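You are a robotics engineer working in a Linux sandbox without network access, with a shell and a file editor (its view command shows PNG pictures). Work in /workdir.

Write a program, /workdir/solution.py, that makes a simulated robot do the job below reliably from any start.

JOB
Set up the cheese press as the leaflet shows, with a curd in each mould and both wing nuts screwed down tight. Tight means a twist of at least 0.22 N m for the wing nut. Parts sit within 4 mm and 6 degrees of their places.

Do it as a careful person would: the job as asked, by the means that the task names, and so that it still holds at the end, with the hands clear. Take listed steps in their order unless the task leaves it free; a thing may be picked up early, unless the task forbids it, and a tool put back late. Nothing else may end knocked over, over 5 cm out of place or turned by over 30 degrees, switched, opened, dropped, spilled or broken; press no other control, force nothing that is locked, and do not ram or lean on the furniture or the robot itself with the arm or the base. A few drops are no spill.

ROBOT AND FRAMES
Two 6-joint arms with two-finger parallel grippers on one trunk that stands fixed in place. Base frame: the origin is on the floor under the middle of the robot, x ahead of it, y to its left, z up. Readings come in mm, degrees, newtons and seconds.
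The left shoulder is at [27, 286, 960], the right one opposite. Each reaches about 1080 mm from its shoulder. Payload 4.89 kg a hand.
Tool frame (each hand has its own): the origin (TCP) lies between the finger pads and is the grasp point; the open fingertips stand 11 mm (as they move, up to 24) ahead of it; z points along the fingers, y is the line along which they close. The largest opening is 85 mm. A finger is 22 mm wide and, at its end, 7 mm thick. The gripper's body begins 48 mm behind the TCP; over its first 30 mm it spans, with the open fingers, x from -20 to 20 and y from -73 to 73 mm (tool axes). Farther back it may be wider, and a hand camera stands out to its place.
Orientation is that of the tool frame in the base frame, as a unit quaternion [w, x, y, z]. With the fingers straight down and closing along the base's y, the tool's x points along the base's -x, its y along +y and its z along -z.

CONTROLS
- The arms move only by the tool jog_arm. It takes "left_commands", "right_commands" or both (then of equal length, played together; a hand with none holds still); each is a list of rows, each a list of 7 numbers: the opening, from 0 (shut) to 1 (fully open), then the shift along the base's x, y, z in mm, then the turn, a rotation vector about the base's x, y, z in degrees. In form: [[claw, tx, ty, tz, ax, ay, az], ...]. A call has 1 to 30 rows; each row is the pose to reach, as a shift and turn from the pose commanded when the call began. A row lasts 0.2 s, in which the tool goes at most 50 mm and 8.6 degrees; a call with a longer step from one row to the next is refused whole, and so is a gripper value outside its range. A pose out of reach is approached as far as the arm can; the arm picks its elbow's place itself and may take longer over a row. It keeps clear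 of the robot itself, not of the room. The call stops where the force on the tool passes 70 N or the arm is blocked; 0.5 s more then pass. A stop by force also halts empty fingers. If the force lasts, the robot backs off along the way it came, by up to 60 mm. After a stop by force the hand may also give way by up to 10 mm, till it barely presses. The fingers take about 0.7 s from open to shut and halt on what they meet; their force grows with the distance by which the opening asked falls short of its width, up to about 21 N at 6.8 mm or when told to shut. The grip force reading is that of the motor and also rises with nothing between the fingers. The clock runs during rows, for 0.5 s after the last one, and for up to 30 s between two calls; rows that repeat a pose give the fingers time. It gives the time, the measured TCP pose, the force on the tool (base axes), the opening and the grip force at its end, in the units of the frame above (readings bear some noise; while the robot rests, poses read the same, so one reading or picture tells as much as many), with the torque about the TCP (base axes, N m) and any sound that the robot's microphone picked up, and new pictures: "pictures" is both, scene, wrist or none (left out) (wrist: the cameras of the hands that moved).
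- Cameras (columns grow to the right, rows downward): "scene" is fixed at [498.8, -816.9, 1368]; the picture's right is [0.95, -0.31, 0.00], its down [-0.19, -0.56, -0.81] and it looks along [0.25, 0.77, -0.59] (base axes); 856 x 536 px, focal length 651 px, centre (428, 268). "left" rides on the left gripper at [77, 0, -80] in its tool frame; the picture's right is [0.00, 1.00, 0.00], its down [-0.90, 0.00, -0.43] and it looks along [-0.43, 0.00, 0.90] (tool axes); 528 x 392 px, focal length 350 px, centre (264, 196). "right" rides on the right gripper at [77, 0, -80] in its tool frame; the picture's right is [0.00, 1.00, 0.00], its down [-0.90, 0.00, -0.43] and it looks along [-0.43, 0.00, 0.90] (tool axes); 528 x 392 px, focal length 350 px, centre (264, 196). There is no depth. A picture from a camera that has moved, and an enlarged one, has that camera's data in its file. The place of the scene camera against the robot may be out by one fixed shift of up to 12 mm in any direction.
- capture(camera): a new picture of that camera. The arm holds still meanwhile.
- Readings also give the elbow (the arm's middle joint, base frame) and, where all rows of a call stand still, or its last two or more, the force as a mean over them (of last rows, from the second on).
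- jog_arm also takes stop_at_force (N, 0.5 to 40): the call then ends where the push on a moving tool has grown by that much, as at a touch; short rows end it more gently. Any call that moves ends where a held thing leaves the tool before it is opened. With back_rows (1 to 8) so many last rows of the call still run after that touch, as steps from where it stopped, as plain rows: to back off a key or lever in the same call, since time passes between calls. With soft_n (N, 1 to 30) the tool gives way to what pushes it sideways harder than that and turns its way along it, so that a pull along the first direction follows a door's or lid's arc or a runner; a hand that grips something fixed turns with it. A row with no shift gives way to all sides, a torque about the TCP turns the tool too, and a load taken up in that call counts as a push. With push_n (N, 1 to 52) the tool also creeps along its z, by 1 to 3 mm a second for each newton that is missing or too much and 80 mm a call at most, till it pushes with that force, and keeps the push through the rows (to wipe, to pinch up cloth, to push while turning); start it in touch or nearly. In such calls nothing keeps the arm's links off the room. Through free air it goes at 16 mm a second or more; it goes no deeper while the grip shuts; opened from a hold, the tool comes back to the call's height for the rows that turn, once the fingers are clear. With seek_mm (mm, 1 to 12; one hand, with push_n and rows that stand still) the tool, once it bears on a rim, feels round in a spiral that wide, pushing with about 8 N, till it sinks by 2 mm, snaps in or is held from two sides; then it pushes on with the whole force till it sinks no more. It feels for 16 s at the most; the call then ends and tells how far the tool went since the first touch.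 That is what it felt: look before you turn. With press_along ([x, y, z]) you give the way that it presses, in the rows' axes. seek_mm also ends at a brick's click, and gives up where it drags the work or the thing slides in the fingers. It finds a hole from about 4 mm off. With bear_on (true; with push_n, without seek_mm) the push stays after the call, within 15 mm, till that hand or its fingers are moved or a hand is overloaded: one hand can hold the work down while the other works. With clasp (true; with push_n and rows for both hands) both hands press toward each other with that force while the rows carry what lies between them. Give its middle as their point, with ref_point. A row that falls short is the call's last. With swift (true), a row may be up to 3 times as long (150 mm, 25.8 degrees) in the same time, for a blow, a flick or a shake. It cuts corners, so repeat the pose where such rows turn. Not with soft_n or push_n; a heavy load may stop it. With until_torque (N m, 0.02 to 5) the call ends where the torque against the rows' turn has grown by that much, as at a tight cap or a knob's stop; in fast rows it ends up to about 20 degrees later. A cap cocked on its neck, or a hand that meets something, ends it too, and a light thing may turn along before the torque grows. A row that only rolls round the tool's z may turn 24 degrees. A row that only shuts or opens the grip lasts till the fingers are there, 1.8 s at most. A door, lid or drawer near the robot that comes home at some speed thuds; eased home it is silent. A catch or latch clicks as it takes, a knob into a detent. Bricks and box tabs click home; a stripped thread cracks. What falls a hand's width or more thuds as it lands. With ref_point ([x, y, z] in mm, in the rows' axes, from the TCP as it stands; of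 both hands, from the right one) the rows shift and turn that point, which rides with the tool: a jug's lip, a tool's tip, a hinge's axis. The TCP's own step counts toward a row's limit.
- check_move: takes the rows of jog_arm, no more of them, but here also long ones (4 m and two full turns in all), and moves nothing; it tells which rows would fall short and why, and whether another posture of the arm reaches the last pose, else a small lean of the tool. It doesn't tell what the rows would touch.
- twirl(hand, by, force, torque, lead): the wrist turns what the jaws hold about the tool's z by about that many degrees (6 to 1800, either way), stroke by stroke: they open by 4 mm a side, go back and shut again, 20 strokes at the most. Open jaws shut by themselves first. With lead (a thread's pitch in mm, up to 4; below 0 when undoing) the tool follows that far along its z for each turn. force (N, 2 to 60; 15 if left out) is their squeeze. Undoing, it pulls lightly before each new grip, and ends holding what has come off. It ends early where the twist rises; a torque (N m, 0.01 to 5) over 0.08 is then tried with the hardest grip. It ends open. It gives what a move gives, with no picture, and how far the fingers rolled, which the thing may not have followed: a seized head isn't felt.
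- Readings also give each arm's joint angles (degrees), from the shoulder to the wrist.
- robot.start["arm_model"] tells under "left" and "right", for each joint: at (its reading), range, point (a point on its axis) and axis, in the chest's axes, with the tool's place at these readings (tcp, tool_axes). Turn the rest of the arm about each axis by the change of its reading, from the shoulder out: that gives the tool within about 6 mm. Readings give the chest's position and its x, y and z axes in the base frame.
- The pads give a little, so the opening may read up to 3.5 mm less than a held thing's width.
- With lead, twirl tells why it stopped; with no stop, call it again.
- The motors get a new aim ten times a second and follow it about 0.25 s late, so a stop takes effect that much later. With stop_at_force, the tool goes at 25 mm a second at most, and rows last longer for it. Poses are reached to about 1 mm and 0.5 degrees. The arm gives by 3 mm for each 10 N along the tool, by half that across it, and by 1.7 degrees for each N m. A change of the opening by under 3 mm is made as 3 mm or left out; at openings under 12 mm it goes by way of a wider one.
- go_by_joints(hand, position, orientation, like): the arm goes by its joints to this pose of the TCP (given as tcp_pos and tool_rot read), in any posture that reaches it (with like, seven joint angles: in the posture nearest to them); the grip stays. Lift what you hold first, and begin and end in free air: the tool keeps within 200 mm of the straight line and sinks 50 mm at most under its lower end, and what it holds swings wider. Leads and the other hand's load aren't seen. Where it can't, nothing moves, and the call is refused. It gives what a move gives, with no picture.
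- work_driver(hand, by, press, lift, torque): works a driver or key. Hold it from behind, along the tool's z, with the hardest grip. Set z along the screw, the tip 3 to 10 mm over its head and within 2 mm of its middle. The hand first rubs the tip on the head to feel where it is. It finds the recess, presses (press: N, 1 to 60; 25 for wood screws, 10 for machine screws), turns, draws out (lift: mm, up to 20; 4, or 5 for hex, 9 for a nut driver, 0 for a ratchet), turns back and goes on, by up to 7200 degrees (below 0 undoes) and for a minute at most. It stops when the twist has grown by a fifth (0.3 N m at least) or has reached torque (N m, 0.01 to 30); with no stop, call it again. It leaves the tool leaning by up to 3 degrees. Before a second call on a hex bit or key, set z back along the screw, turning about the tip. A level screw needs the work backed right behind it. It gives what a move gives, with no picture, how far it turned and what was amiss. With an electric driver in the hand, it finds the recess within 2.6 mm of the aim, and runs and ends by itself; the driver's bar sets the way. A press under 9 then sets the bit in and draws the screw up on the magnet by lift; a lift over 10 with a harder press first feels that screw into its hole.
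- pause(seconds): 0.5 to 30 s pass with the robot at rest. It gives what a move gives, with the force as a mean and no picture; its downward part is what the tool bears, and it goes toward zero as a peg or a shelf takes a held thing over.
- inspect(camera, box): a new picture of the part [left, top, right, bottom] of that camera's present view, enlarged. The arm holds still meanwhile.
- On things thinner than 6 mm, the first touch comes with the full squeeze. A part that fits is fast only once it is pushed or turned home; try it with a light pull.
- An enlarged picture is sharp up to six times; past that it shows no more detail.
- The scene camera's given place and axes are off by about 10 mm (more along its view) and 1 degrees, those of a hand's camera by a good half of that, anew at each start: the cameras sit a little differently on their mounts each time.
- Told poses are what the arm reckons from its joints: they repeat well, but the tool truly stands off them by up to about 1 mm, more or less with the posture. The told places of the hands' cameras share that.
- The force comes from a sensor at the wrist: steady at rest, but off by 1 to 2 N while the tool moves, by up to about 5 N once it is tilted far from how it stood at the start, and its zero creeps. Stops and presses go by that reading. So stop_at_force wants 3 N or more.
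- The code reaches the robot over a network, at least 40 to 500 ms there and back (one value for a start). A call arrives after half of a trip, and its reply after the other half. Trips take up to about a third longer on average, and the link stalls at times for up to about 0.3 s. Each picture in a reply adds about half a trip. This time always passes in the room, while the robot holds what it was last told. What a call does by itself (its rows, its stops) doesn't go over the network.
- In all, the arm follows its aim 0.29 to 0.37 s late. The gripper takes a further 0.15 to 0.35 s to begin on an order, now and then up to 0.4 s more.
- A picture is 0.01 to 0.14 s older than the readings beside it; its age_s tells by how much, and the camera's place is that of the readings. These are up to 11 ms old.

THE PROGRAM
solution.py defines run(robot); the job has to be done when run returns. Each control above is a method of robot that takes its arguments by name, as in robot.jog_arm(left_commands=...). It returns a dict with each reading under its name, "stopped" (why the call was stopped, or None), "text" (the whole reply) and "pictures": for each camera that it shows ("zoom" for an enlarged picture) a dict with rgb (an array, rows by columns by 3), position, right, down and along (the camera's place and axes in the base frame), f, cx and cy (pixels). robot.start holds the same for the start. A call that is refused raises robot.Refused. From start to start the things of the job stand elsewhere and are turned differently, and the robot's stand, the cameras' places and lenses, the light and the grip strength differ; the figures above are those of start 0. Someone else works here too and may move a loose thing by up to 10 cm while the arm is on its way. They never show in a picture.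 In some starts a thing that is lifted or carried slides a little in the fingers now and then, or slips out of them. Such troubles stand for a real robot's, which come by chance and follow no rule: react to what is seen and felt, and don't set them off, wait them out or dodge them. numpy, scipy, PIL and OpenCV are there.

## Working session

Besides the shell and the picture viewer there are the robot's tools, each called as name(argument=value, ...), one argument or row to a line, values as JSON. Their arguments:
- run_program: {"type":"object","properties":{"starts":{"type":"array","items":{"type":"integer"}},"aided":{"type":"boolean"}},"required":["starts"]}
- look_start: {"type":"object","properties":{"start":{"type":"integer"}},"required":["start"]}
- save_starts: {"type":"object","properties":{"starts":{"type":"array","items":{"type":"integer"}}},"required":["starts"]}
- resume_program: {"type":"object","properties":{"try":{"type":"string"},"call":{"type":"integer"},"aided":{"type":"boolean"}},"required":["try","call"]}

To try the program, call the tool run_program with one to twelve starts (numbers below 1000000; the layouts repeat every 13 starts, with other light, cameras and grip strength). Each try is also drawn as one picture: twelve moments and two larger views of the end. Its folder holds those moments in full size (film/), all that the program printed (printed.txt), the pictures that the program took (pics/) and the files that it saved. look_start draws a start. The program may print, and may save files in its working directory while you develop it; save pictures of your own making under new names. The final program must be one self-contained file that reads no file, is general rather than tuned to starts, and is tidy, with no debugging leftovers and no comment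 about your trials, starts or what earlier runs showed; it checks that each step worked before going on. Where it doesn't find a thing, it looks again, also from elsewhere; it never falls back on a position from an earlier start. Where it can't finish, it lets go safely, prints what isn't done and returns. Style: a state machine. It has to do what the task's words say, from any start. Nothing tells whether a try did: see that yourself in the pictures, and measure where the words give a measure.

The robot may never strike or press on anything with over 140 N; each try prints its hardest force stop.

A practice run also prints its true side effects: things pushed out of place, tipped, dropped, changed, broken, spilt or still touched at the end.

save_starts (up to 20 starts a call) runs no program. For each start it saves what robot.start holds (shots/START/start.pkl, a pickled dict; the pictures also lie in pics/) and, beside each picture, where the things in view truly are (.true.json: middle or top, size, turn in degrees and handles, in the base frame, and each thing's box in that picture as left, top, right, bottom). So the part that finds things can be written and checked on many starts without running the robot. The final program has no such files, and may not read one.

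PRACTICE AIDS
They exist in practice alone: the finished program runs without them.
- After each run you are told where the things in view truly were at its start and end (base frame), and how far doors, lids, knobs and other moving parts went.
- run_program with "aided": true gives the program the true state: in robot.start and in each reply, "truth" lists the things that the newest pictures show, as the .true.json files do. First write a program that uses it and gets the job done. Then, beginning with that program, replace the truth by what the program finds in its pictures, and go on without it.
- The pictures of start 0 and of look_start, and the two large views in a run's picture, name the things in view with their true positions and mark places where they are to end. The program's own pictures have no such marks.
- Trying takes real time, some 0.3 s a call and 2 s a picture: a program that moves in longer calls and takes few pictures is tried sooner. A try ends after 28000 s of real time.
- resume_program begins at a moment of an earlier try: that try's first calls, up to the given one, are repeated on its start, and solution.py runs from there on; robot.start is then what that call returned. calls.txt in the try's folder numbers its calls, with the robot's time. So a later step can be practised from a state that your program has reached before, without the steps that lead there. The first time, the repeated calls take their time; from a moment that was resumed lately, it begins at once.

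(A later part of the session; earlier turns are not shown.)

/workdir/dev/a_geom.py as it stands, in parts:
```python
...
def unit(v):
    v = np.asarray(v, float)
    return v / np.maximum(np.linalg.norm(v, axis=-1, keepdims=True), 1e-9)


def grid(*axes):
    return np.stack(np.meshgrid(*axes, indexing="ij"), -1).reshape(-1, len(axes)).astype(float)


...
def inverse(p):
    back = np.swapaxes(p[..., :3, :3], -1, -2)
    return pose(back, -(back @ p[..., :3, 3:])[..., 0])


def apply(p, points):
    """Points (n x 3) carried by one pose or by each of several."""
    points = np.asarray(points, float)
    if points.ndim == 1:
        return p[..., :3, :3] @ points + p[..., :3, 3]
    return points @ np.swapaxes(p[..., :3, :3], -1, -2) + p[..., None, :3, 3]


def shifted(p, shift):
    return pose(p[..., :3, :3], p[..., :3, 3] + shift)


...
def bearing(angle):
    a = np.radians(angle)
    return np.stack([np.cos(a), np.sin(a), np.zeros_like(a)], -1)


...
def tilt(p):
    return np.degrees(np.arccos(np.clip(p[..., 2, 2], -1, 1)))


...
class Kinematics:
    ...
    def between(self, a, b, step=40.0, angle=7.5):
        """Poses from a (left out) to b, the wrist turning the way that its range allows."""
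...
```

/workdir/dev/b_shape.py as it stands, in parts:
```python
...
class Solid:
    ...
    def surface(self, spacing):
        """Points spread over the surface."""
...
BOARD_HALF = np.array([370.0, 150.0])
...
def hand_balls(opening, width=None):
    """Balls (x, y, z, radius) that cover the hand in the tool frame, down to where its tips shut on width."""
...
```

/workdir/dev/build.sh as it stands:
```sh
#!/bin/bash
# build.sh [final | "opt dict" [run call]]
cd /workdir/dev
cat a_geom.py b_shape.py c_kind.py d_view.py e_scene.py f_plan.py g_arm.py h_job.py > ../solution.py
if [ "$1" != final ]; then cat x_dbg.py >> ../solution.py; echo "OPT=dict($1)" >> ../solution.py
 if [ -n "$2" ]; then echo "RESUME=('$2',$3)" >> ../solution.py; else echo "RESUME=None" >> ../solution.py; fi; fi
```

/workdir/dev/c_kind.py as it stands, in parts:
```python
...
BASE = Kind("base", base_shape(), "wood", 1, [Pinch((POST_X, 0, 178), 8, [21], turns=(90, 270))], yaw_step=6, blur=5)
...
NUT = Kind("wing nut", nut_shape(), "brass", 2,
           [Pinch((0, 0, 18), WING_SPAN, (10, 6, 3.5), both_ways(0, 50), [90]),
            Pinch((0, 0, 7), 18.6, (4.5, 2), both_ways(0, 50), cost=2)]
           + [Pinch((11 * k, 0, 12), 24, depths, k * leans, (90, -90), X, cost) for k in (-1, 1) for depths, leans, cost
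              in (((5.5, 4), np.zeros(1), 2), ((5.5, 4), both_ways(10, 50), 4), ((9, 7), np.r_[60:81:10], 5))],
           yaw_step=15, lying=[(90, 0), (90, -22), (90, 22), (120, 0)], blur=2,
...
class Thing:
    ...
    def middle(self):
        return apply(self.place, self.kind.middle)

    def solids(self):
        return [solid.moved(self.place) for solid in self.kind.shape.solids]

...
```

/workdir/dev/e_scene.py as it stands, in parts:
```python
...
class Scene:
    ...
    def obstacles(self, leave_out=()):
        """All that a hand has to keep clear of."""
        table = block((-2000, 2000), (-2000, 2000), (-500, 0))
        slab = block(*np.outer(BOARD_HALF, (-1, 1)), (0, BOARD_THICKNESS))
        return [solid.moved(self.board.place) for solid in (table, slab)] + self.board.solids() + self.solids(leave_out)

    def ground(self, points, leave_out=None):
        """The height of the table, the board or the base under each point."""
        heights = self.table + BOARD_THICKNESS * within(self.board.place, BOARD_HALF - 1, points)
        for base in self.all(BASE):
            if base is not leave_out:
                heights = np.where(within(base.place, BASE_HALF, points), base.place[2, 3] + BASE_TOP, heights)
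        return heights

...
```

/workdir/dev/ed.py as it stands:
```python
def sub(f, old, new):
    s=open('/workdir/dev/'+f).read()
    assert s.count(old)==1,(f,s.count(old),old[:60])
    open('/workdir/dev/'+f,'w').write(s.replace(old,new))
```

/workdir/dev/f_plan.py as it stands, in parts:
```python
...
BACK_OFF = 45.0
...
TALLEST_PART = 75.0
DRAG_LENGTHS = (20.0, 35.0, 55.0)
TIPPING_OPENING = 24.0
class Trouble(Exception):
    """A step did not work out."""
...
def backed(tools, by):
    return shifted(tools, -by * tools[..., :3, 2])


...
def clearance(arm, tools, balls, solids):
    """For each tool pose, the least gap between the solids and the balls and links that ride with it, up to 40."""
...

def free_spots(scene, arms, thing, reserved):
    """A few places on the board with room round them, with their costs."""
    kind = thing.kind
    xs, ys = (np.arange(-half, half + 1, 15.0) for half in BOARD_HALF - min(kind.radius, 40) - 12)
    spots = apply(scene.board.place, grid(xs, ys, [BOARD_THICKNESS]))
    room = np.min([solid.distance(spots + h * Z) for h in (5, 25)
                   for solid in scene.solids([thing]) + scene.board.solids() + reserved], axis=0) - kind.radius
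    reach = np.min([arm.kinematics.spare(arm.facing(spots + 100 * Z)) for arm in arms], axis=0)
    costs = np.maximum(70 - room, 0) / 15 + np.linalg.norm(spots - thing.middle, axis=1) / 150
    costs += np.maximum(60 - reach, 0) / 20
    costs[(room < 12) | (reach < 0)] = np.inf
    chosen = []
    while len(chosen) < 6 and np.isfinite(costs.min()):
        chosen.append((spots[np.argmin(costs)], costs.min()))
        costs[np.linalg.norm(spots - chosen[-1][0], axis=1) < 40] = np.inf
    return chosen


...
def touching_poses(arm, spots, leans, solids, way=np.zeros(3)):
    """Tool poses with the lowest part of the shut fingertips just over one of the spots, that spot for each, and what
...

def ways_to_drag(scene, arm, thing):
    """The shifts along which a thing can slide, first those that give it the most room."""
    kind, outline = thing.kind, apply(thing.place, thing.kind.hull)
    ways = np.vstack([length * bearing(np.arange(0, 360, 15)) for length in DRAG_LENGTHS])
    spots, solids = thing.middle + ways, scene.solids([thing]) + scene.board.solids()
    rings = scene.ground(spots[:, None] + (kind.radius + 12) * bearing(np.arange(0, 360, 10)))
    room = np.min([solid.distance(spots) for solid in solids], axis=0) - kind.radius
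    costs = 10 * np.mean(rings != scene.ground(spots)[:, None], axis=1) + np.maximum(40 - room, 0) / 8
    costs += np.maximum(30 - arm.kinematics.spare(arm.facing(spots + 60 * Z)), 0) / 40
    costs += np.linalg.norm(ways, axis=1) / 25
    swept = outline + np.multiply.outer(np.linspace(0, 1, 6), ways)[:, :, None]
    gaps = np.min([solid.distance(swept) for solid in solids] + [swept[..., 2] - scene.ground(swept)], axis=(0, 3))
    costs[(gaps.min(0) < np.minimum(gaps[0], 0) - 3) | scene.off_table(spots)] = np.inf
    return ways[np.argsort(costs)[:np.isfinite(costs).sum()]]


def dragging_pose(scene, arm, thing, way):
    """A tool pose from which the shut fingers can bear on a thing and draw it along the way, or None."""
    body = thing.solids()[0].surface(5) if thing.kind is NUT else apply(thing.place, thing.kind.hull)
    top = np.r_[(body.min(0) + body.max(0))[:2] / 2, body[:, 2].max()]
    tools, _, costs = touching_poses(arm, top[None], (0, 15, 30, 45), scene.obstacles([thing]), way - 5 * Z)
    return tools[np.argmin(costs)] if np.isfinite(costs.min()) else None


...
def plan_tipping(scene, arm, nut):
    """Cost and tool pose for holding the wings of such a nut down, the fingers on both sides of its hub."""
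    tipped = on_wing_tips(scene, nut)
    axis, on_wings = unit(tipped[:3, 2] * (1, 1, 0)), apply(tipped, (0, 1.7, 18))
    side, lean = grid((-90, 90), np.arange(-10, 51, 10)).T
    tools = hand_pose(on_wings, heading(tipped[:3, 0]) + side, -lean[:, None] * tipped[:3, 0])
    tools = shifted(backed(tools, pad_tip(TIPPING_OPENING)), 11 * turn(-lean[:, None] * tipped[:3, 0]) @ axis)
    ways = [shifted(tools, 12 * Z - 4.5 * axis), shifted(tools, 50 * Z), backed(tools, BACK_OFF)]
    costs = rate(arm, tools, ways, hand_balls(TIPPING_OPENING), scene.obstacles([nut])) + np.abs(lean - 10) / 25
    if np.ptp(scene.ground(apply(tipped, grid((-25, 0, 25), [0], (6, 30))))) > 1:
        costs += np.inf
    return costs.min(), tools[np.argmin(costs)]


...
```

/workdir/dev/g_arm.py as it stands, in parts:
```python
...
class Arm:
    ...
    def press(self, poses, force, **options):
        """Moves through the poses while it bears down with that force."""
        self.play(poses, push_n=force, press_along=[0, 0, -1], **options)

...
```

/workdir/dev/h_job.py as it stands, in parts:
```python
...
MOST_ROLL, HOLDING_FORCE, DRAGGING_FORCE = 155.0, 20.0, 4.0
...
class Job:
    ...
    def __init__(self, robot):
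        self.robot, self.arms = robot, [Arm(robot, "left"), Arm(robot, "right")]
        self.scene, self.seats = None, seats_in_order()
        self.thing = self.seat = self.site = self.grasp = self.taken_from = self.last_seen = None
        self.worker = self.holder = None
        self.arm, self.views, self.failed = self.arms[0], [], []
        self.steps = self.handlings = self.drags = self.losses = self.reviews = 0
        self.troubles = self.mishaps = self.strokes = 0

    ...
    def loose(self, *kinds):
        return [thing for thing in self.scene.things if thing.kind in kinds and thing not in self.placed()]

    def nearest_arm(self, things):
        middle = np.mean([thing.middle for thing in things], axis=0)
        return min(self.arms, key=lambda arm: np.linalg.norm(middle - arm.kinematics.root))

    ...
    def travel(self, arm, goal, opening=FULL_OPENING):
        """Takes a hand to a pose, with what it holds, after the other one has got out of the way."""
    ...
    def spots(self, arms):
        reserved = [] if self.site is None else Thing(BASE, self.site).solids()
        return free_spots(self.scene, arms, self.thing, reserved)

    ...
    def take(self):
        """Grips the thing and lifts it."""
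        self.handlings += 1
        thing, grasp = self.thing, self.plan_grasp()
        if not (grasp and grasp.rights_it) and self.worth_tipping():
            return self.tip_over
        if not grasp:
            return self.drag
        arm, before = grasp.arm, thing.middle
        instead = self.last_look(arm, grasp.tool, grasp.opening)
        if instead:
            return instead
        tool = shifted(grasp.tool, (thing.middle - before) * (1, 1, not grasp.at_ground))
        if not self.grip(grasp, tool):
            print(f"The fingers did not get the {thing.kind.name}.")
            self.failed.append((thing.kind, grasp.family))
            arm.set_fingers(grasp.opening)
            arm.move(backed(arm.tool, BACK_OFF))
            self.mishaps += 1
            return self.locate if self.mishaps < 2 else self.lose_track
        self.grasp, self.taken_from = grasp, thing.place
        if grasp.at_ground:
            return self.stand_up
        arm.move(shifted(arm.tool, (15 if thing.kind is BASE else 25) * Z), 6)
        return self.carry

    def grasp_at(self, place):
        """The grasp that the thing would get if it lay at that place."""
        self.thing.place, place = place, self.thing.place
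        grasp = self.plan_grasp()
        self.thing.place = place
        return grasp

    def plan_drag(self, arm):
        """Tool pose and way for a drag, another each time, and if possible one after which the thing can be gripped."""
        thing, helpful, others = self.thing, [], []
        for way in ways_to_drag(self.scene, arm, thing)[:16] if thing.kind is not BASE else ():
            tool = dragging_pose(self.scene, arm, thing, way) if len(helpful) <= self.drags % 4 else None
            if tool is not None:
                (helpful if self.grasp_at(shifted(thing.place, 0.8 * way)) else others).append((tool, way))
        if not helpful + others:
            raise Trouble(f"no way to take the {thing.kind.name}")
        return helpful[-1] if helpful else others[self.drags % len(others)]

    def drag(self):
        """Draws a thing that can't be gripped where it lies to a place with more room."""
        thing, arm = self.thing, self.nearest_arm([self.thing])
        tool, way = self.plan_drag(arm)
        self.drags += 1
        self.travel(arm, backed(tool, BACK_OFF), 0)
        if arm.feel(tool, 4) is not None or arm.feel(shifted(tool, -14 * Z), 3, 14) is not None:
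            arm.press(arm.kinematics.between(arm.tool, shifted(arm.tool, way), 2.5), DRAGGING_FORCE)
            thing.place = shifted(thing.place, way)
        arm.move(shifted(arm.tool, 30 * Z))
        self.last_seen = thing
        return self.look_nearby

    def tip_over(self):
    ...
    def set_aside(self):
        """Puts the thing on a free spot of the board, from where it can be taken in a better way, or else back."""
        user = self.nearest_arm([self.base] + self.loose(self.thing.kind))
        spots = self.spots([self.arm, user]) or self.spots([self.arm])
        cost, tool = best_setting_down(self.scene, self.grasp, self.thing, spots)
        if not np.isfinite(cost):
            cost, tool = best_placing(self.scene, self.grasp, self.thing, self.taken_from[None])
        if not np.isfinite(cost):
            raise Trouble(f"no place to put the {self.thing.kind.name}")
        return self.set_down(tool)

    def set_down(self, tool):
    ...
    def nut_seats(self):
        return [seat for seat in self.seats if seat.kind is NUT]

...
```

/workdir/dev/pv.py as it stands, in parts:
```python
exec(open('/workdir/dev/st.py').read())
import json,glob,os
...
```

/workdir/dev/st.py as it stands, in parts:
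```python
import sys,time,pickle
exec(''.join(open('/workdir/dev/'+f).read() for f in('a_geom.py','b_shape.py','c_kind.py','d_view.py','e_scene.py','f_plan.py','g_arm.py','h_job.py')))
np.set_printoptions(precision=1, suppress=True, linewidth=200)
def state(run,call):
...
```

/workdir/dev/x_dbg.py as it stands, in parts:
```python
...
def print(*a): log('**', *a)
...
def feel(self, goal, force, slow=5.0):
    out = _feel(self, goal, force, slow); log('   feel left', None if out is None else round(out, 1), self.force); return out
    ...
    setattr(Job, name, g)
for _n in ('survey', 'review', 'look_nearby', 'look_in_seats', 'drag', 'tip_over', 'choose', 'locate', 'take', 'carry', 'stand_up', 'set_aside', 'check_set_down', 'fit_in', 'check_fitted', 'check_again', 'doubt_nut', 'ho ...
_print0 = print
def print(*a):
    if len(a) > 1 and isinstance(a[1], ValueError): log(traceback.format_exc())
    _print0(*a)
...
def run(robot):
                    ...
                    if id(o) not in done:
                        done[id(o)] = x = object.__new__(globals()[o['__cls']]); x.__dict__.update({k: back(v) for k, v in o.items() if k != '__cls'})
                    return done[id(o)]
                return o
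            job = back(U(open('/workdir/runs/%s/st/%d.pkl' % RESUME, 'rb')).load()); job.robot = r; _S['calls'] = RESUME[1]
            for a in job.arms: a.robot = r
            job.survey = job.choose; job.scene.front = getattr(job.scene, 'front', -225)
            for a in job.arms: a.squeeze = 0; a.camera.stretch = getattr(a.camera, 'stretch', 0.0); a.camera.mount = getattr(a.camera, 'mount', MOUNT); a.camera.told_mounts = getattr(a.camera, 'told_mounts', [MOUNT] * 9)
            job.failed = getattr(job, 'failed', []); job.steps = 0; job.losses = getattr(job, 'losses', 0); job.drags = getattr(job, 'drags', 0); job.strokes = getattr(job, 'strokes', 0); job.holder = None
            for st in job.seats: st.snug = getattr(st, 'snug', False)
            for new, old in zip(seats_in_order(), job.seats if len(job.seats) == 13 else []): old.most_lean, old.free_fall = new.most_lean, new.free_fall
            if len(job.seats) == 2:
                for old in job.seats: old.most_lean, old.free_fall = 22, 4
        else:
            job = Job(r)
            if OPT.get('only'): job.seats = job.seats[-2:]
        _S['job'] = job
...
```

```bash
cd /workdir/dev; cat > /tmp/e1.py <<'E'
import sys; sys.path.insert(0,'/workdir/dev')
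from ed import sub
sub('f_plan.py','''def dragging_pose(scene, arm, thing, way):
    """A tool pose from which the shut fingers can bear on a thing and draw it along the way, or None."""
    body = thing.solids()[0].surface(5) if thing.kind is NUT else apply(thing.place, thing.kind.hull)
    top = np.r_[(body.min(0) + body.max(0))[:2] / 2, body[:, 2].max()]
    tools, _, costs = touching_poses(arm, top[None], (0, 15, 30, 45), scene.obstacles([thing]), way - 5 * Z)
    return tools[np.argmin(costs)] if np.isfinite(costs.min()) else None
''','''def top_of(thing):
    """The point over the middle of a thing's body, as high as that is."""
    body = thing.solids()[0].surface(5) if thing.kind is NUT else apply(thing.place, thing.kind.hull)
    return np.r_[(body.min(0) + body.max(0))[:2] / 2, body[:, 2].max()]


def dragging_pose(scene, arm, thing, way):
    """A tool pose from which the shut fingers can bear on a thing and draw it along the way, or None."""
    tools, _, costs = touching_poses(arm, top_of(thing)[None], (0, 15, 30, 45), scene.obstacles([thing]), way - 5 * Z)
    return tools[np.argmin(costs)] if np.isfinite(costs.min()) else None


def pushing_pose(scene, arm, thing, way):
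    """A tool pose from which the shut fingers, just over the ground, can push a thing along the way, or None."""
    top, balls = top_of(thing), hand_balls(0)
    for run_up in np.arange(20, thing.kind.radius + 30, 6):
        spot = top - run_up * unit(way)
        path = np.linspace(spot, top + way, 8)[:, None] + 14 * bearing(np.arange(0, 360, 45))
        spot[2] = scene.ground(path).max() - 4.5
        if spot[2] + 11 > top[2]:
            continue
        tools, _, costs = touching_poses(arm, spot[None], (0, 15, 30, 45), scene.obstacles([thing]), way)
        for back in (0, 15, 30):
            costs[clearance(arm, backed(tools, back), balls, thing.solids()) < 2.5] = np.inf
        if np.isfinite(costs.min()):
            return tools[np.argmin(costs + np.abs(tools[:, :3, 0] @ unit(way)) / 2)]
    return None
''')
sub('f_plan.py','''    xs, ys = (np.arange(-half, half + 1, 15.0) for half in BOARD_HALF - min(kind.radius, 40) - 12)
''','''    xs, ys = (np.arange(-half, half + 1, 15.0) for half in BOARD_HALF - 50)
''')
sub('f_plan.py','''def free_spots(scene, arms, thing, reserved):
    """A few places on the board with room round them, with their costs."""''','''def free_spots(scene, arms, thing, reserved, used):
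    """A few places on the board with room round them, with their costs. Those that have been used cost more."""''')
sub('f_plan.py','''    costs += np.maximum(60 - reach, 0) / 20
''','''    costs += np.maximum(60 - reach, 0) / 20 + sum(np.linalg.norm(spots - spot, axis=1) < 45 for spot in used)
''')
sub('f_plan.py','grid((-25, 0, 25), [0], (6, 30))','grid((-23, 0, 23), [0], (8, 26))')
sub('h_job.py','''        return free_spots(self.scene, arms, self.thing, reserved)''','''        used = [spot for kind, spot in self.set_aside_at if kind is self.thing.kind]
        return free_spots(self.scene, arms, self.thing, reserved, used)''')
sub('h_job.py','''        self.arm, self.views, self.failed = self.arms[0], [], []''','''        self.arm, self.views, self.failed, self.set_aside_at = self.arms[0], [], [], []''')
sub('h_job.py','''            raise Trouble(f"no place to put the {self.thing.kind.name}")
''','''            raise Trouble(f"no place to put the {self.thing.kind.name}")
        self.set_aside_at.append((self.thing.kind, (tool @ self.grasp.held)[:3, 3]))
''')
sub('h_job.py','''    def plan_drag(self, arm):
        """Tool pose and way for a drag, another each time, and if possible one after which the thing can be gripped."""
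        thing, helpful, others = self.thing, [], []
        for way in ways_to_drag(self.scene, arm, thing)[:16] if thing.kind is not BASE else ():
            tool = dragging_pose(self.scene, arm, thing, way) if len(helpful) <= self.drags % 4 else None
            if tool is not None:
                (helpful if self.grasp_at(shifted(thing.place, 0.8 * way)) else others).append((tool, way))
        if not helpful + others:
            raise Trouble(f"no way to take the {thing.kind.name}")
        return helpful[-1] if helpful else others[self.drags % len(others)]

    def drag(self):
        """Draws a thing that can't be gripped where it lies to a place with more room."""
        thing, arm = self.thing, self.nearest_arm([self.thing])
        tool, way = self.plan_drag(arm)
        self.drags += 1
        self.travel(arm, backed(tool, BACK_OFF), 0)
        if arm.feel(tool, 4) is not None or arm.feel(shifted(tool, -14 * Z), 3, 14) is not None:
            arm.press(arm.kinematics.between(arm.tool, shifted(arm.tool, way), 2.5), DRAGGING_FORCE)
            thing.place = shifted(thing.place, way)
        arm.move(shifted(arm.tool, 30 * Z))
        self.last_seen = thing
        return self.look_nearby
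''','''    def plan_slide(self, arm, posing):
        """Tool pose and way for sliding the thing, another each time, and if possible so that it can then be gripped."""
        thing, helpful, others = self.thing, [], []
        for way in ways_to_slide(self.scene, arm, thing)[:16]:
            tool = posing(self.scene, arm, thing, way) if len(helpful) <= self.slides % 4 else None
            if tool is not None:
                (helpful if self.grasp_at(shifted(thing.place, 0.8 * way)) else others).append((tool, way))
        return helpful[-1] if helpful else others[self.slides % len(others)] if others else (None, None)

    def slide(self):
        """Brings a thing that can't be gripped where it lies to a place with more room. What rolls is mostly dragged
        under the fingertips; the rest is pushed."""
        thing, arm = self.thing, self.nearest_arm([self.thing])
        rolls = abs(tilt(thing.place) - 90) < 18 and self.slides % 3 < 2
        means = [(pushing_pose, self.push), (dragging_pose, self.drag)][::-1 if rolls else 1]
        for posing, move in means if thing.kind is not BASE else ():
            tool, way = self.plan_slide(arm, posing)
            if tool is not None:
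                self.slides += 1
                self.travel(arm, backed(tool, BACK_OFF), 0)
                thing.place = shifted(thing.place, way * move(arm, tool, way))
                self.last_seen = thing
                return self.look_nearby
        raise Trouble(f"no way to take the {thing.kind.name}")

    def drag(self, arm, tool, way):
        """Bears on the thing and draws it along. Returns whether the fingers met it."""
        met = arm.feel(tool, 4) is not None or arm.feel(shifted(tool, -14 * Z), 3, 14) is not None
        if met:
            arm.press(arm.kinematics.between(arm.tool, shifted(arm.tool, way), 2.5), DRAGGING_FORCE)
        arm.move(shifted(arm.tool, 30 * Z))
        return met

    def push(self, arm, tool, way):
        """Lowers the fingers behind the thing and pushes it along. Returns whether they got down there."""
        down = (arm.feel(tool, 4) or 0) < 2
        if down:
            arm.feel(shifted(tool, way + 5 * unit(way)), 5)
        arm.move(backed(arm.tool, BACK_OFF))
        return down
''')
sub('h_job.py','return self.drag\n','return self.slide\n')
sub('h_job.py','self.steps = self.handlings = self.drags =','self.steps = self.handlings = self.slides =')
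sub('f_plan.py','def ways_to_drag(','def ways_to_slide(')
sub('f_plan.py','DRAG_LENGTHS = ','SLIDE_LENGTHS = ')
sub('f_plan.py','in DRAG_LENGTHS','in SLIDE_LENGTHS')
s=open('/workdir/dev/x_dbg.py').read()
s=s.replace("self.drags","self.slides").replace("job.drags = getattr(job, 'drags', 0)","job.slides = getattr(job, 'slides', 0); job.set_aside_at = getattr(job, 'set_aside_at', [])").replace("job.drags","job.slides").replace("'look_in_seats', 'drag',","'look_in_seats', 'slide', 'drag', 'push',")
open('/workdir/dev/x_dbg.py','w').write(s)
E
python3 /tmp/e1.py; grep -n "drags" *.py | head; cat > t15.py <<'E'
exec(open('/workdir/dev/pv.py').read())
j=state('034_start50',317); j.slides=0; j.set_aside_at=[]
nut=max(j.loose(NUT),key=lambda t:t.middle[0]); j.thing=nut; j.seat=j.nut_seats()[0]; j.site=None
print(nut.place, top_of(nut), apply(inverse(j.scene.board.place),apply(nut.place,[(-21,0,18),(21,0,18),(0,0,6)])))
for k in range(4):
    j.slides=k; t0=time.time(); tool,way=j.plan_slide(j.arms[1],pushing_pose); print(k, way, tool[:3,3], tool[:3,2]*100, tool[:3,1]*100, time.time()-t0)
E
OMP_NUM_THREADS=1 python3 t15.py
```

```text
x_dbg.py:163:        _print('placed', sum(bool(s.thing) for s in job.seats), 'tight', sum(s.tight for s in job.seats), 'troubles', job.troubles, 'reviews', job.reviews, 'losses', job.losses, 'drags', job.slides, 'failed', len(job.failed), 'handlings', job.handlings, 'real %.0f' % (time.time() - t0))
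[[  -0.9    0.2    0.4  964.3]
 [   0.4    0.5    0.8 -289. ]
 [  -0.     0.9   -0.5  744. ]
 [   0.     0.     0.     1. ]] [ 966.3 -284.7  752. ] [[217.6 197.    5.3]
 [199.9 158.9   5. ]
 [218.1 173.6  11.2]]
0 [ 17.3 -10.    0. ] [ 944.6 -270.7  771.3] [ 43.3  25.  -86.6] [-90.    5.8 -43.3] 0.4466114044189453
1 [19.3 -5.2  0. ] [ 948.9 -275.1  770.7] [ 12.9  22.4 -96.6] [-71.2  69.9   6.7] 0.8557519912719727
2 [ 14.1 -14.1   0. ] [ 957.2 -268.3  770.9] [ 22.4  12.9 -96.6] [-1.5 99.1 12.9] 1.2840030193328857
3 [20.  0.  0.] [ 948.2 -280.3  770.7] [ 12.9  22.4 -96.6] [-71.2  69.9   6.7] 1.609642505645752
```

```bash
cd /workdir/dev; ./build.sh "bad=14,noscrew=1" 034_start50 301
```

```text
(no output)
```

resume_program(
  try="034_start50",
  call=301,
  aided=true,
)

```text
start 50: the program ran to its end; ended at 1022 s after 115 calls; force stops 0; side effects: none; picture: runs/035_start50/film.png
truly, at the start (base frame, mm): cheese press base middle [792.0, -68.0, 839.0], turned -90.0 degrees; whey pan middle [915.0, 84.0, 750.0], turned 75.0 degrees; cheese mould middle [648.0, 150.0, 771.0], turned -173.0 degrees; fresh curd middle [692.0, 37.0, 766.0], turned 94.0 degrees; press follower middle [688.0, 263.0, 761.0], turned -163.0 degrees; press spring middle [768.0, -259.0, 757.0], turned -37.0 degrees; cheese mould middle [766.0, 248.0, 771.0], turned 130.0 degrees; fresh curd middle [677.0, -37.0, 766.0], turned -142.0 degrees; press follower middle [858.0, 344.0, 749.0], turned 89.0 degrees; press spring middle [714.0, -399.0, 757.0], turned -90.0 degrees; wooden press bar middle [813.0, -323.0, 758.0], turned -90.0 degrees; red top bar middle [893.0, -322.0, 757.0], turned -90.0 degrees; wing nut middle [958.0, -293.0, 739.0], turned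 162.0 degrees; wing nut middle [711.0, -347.0, 751.0], turned -64.0 degrees; blue work board middle [792.0, -68.0, 740.0], turned -90.0 degrees
truly, at the end (base frame, mm): cheese press base middle [792.0, -67.0, 839.0], turned -90.0 degrees; whey pan middle [792.0, -67.0, 778.0], turned 90.0 degrees; cheese mould middle [792.0, -98.0, 803.0], turned 158.0 degrees; fresh curd middle [792.0, -34.0, 798.0], turned -125.0 degrees; press follower middle [792.0, -97.0, 841.0], turned -58.0 degrees; cheese mould middle [792.0, -35.0, 803.0], turned -110.0 degrees; fresh curd middle [793.0, -98.0, 798.0], turned -69.0 degrees; press follower middle [792.0, -36.0, 841.0], turned 119.0 degrees; press spring middle [793.0, -155.0, 889.0], turned 132.0 degrees; wooden press bar middle [793.0, -67.0, 867.0], turned 90.0 degrees; red top bar middle [793.0, -66.0, 910.0], turned 90.0 degrees; wing nut middle [792.0, 23.0, 935.0], turned -29.0 degrees; wing nut middle [792.0, -157.0, 935.0], turned -164.0 degrees
placed 13 tight 0 troubles 0 reviews 0 losses 0 drags 1 failed 0 handlings 20 real 330
```

```bash
cd /workdir/runs/035_start50; grep -E 'SLIDE|PUSH|DRAG|grasp|feel|search|STAND|TIP|\*\*|stop:' log.txt | cut -c1-170 | head -50
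```

```text
[305 739s] SLIDE wing nut [ 968.4 -279.6  738.2]
[305 739s]    grasp right lean 15 cost 2.7 [ 984.5 -282.8  755.2] 42.5 56.5 wing tips release lean 45 [ 696.6 -258.4  768.5]
[306 747s] PUSH wing nut [ 968.4 -279.6  738.2]
[307 751s]    feel left None [-0.6 -1.5  0.8]
[308 754s]    feel left None [-2.1  0.2  3.8]
[315 768s]    search wing nut 1 T 2s [('0.72', [980.0, -288.0, 738.0], 120)]
[319 778s]    grasp right lean 10 cost 3.4 [ 983.2 -281.6  754.7] 42.5 56.5 wing tips release lean 40 [ 694.7 -258.   769. ]
[322 789s]    feel left None [0.  0.  1.3]
[323 792s]    feel left 4.5 [ 0.4 -0.1  2. ]
[325 795s] STAND_UP wing nut [ 980.2 -288.3  738.3]
[334 816s]    grasp right lean 1 cost 4.0 [ 691.7 -264.3  773.4] 24.0 38.0 3 release lean 2 [ 694.3 -267.2  774.2]
[334 816s]    grasp right lean 25 cost 3.3 [ 681.1 -253.6  767.7] 42.5 56.5 wing tips release lean 63 [ 704.2 -271.4  765.3]
[334 816s] TIP_OVER wing nut [ 693.8 -253.9  751.1]
[338 835s]    feel left None [-0.1  0.1  0.7]
[339 838s]    feel left 2.8 [-0.6  0.8  1.2]
[347 856s]    search wing nut 1 T 2s [('0.71', [689.0, -256.0, 750.0], 119)]
[351 865s]    grasp right lean 25 cost 2.9 [ 681.  -255.   767.7] 42.5 56.5 wing tips release lean 64 [ 704.1 -270.8  765.1]
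[354 876s]    feel left None [-0.7 -1.1  1.4]
[355 878s]    feel left 4.0 [-0.8 -0.9  1.5]
[357 882s] STAND_UP wing nut [ 688.7 -256.6  750.4]
[366 902s]    grasp right lean 0 cost 0.0 [ 698.2 -263.2  772.2] 42.0 56.0 0 release lean 0 [791.2  22.8 954.2]
[370 918s]    feel left None [-0.6  0.1  0.7]
[379 938s]    feel left 3.4 [-0.2  0.4  1.2]
[386 952s]    grasp right lean 25 cost 3.0 [ 702.3 -354.2  767.7] 42.5 56.5 wing tips release lean 64 [ 704.3 -346.2  765.1]
[389 963s]    feel left None [-0.7 -0.9  1. ]
[390 965s]    feel left 3.9 [-0.9 -1.1  2.3]
[392 969s] STAND_UP wing nut [ 709.4 -350.7  750.2]
[401 989s]    grasp right lean 0 cost 0.0 [ 698.8 -338.5  772.1] 42.0 56.0 0 release lean 0 [ 793.1 -157.3  954.2]
[404 997s]    feel left None [-0.9  0.9  1.5]
[412 1013s]    feel left 3.1 [-0.5  0.7  1.2]
[416 1022s] ** Not done: a wing nut is not tight; a wing nut is not tight.
```

```bash
cd /workdir/dev; ./build.sh "bad=14,noscrew=1" 034_start49 336
```

```text
(no output)
```

resume_program(
  try="034_start49",
  call=336,
  aided=true,
)

```text
start 49: the program ran to its end; ended at 975 s after 123 calls; force stops 0; side effects: none; picture: runs/036_start49/film.png
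truly, at the start (base frame, mm): cheese press base middle [827.0, 36.0, 839.0], turned 19.0 degrees; whey pan middle [908.0, 425.0, 748.0], turned 92.0 degrees; cheese mould middle [737.0, 380.0, 771.0], turned -94.0 degrees; fresh curd middle [799.0, 203.0, 766.0], turned 124.0 degrees; press follower middle [705.0, 308.0, 761.0], turned 86.0 degrees; press spring middle [818.0, -268.0, 757.0], turned 151.0 degrees; cheese mould middle [717.0, 209.0, 771.0], turned -109.0 degrees; fresh curd middle [801.0, 276.0, 766.0], turned -145.0 degrees; press follower middle [986.0, 423.0, 756.0], turned 98.0 degrees; press spring middle [908.0, -290.0, 757.0], turned 180.0 degrees; wooden press bar middle [865.0, -215.0, 758.0], turned -90.0 degrees; red top bar middle [945.0, -215.0, 757.0], turned -90.0 degrees; wing nut middle [726.0, -209.0, 751.0], turned 121.0 degrees; wing nut middle [740.0, -296.0, 751.0], turned 56.0 degrees; blue work board middle [845.0, 40.0, 740.0], turned -90.0 degrees
truly, at the end (base frame, mm): cheese press base middle [745.0, -20.0, 839.0], turned -90.0 degrees; whey pan middle [744.0, -20.0, 778.0], turned 90.0 degrees; cheese mould middle [745.0, 12.0, 803.0], turned 146.0 degrees; fresh curd middle [744.0, -53.0, 798.0], turned 92.0 degrees; press follower middle [745.0, -52.0, 841.0], turned -63.0 degrees; cheese mould middle [745.0, -53.0, 803.0], turned -117.0 degrees; fresh curd middle [746.0, 13.0, 798.0], turned 127.0 degrees; press follower middle [745.0, 12.0, 841.0], turned 52.0 degrees; press spring middle [745.0, -108.0, 889.0], turned -47.0 degrees; wooden press bar middle [745.0, -19.0, 867.0], turned 90.0 degrees; red top bar middle [745.0, -20.0, 910.0], turned -90.0 degrees; wing nut middle [744.0, 70.0, 935.0], turned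 -119.0 degrees; wing nut middle [745.0, -110.0, 935.0], turned 166.0 degrees
placed 13 tight 0 troubles 1 reviews 1 losses 0 drags 0 failed 0 handlings 20 real 319
```

```bash
cd /workdir/runs/036_start49; grep -E 'SLIDE|PUSH|DRAG|grasp|search|STAND|TIP|SET_A|\*\*|stop:' log.txt | cut -c1-170 | head -50; cd /workdir/dev; ./build.sh "bad=24"
```

```text
[340 710s]    grasp right lean 1 cost 4.0 [ 730.7 -215.3  773.4] 24.0 38.0 6 release lean 2 [ 773.5 -200.5  774.5]
[340 710s]    grasp right lean 5 cost 1.5 [ 736.3 -201.7  766.3] 42.5 56.5 wing tips release lean 25 [ 777.2 -209.5  769.1]
[346 727s] SET_ASIDE wing nut [ 725.4 -206.1  776.5]
[358 748s]    grasp right lean 2 cost 4.3 [ 773.1 -199.5  773.6] 24.0 38.0 6 release lean 2 [ 773.5 -200.5  774.5]
[358 748s]    grasp right lean 25 cost 3.3 [ 762.9 -209.3  768. ] 42.5 56.5 wing tips release lean 63 [ 781.4 -226.5  765.7]
[358 748s] TIP_OVER wing nut [ 775.5 -209.6  751.3]
[371 777s]    search wing nut 1 T 4s [('0.84', [771.0, -210.0, 750.0], 120)]
[375 787s]    grasp right lean 0 cost 4.0 [ 736.5 -301.1  773.4] 24.0 38.0 3 release lean 2 [ 743.6 -260.5  774.5]
[375 787s]    grasp right lean 25 cost 3.3 [ 751.5 -301.1  768. ] 42.5 56.5 wing tips release lean 63 [ 751.4 -286.6  765.7]
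[375 787s] TIP_OVER wing nut [ 742.3 -292.4  751. ]
[388 816s]    search wing nut 1 T 3s [('0.75', [743.0, -297.0, 750.0], 119)]
[392 828s]    grasp right lean 25 cost 3.0 [ 763.5 -211.   768. ] 42.5 56.5 wing tips release lean 64 [ 766.3 -226.4  765.3]
[398 844s] STAND_UP wing nut [ 771.3 -209.6  750. ]
[408 865s]    grasp right lean 0 cost 0.0 [ 762.4 -219.5  772.2] 42.0 56.0 0 release lean 0 [745.   70.7 954.5]
[427 901s]    grasp right lean 25 cost 3.4 [ 749.9 -302.   768. ] 42.5 56.5 wing tips release lean 63 [ 751.3 -241.6  765.6]
[433 919s] STAND_UP wing nut [ 743.4 -297.5  749.9]
[443 941s]    grasp right lean 0 cost 0.0 [ 747.7 -232.8  772.3] 42.0 56.0 0 release lean 0 [ 745.  -109.1  954.5]
[459 974s] ** Not done: a wing nut is not tight; a wing nut is not tight.
```

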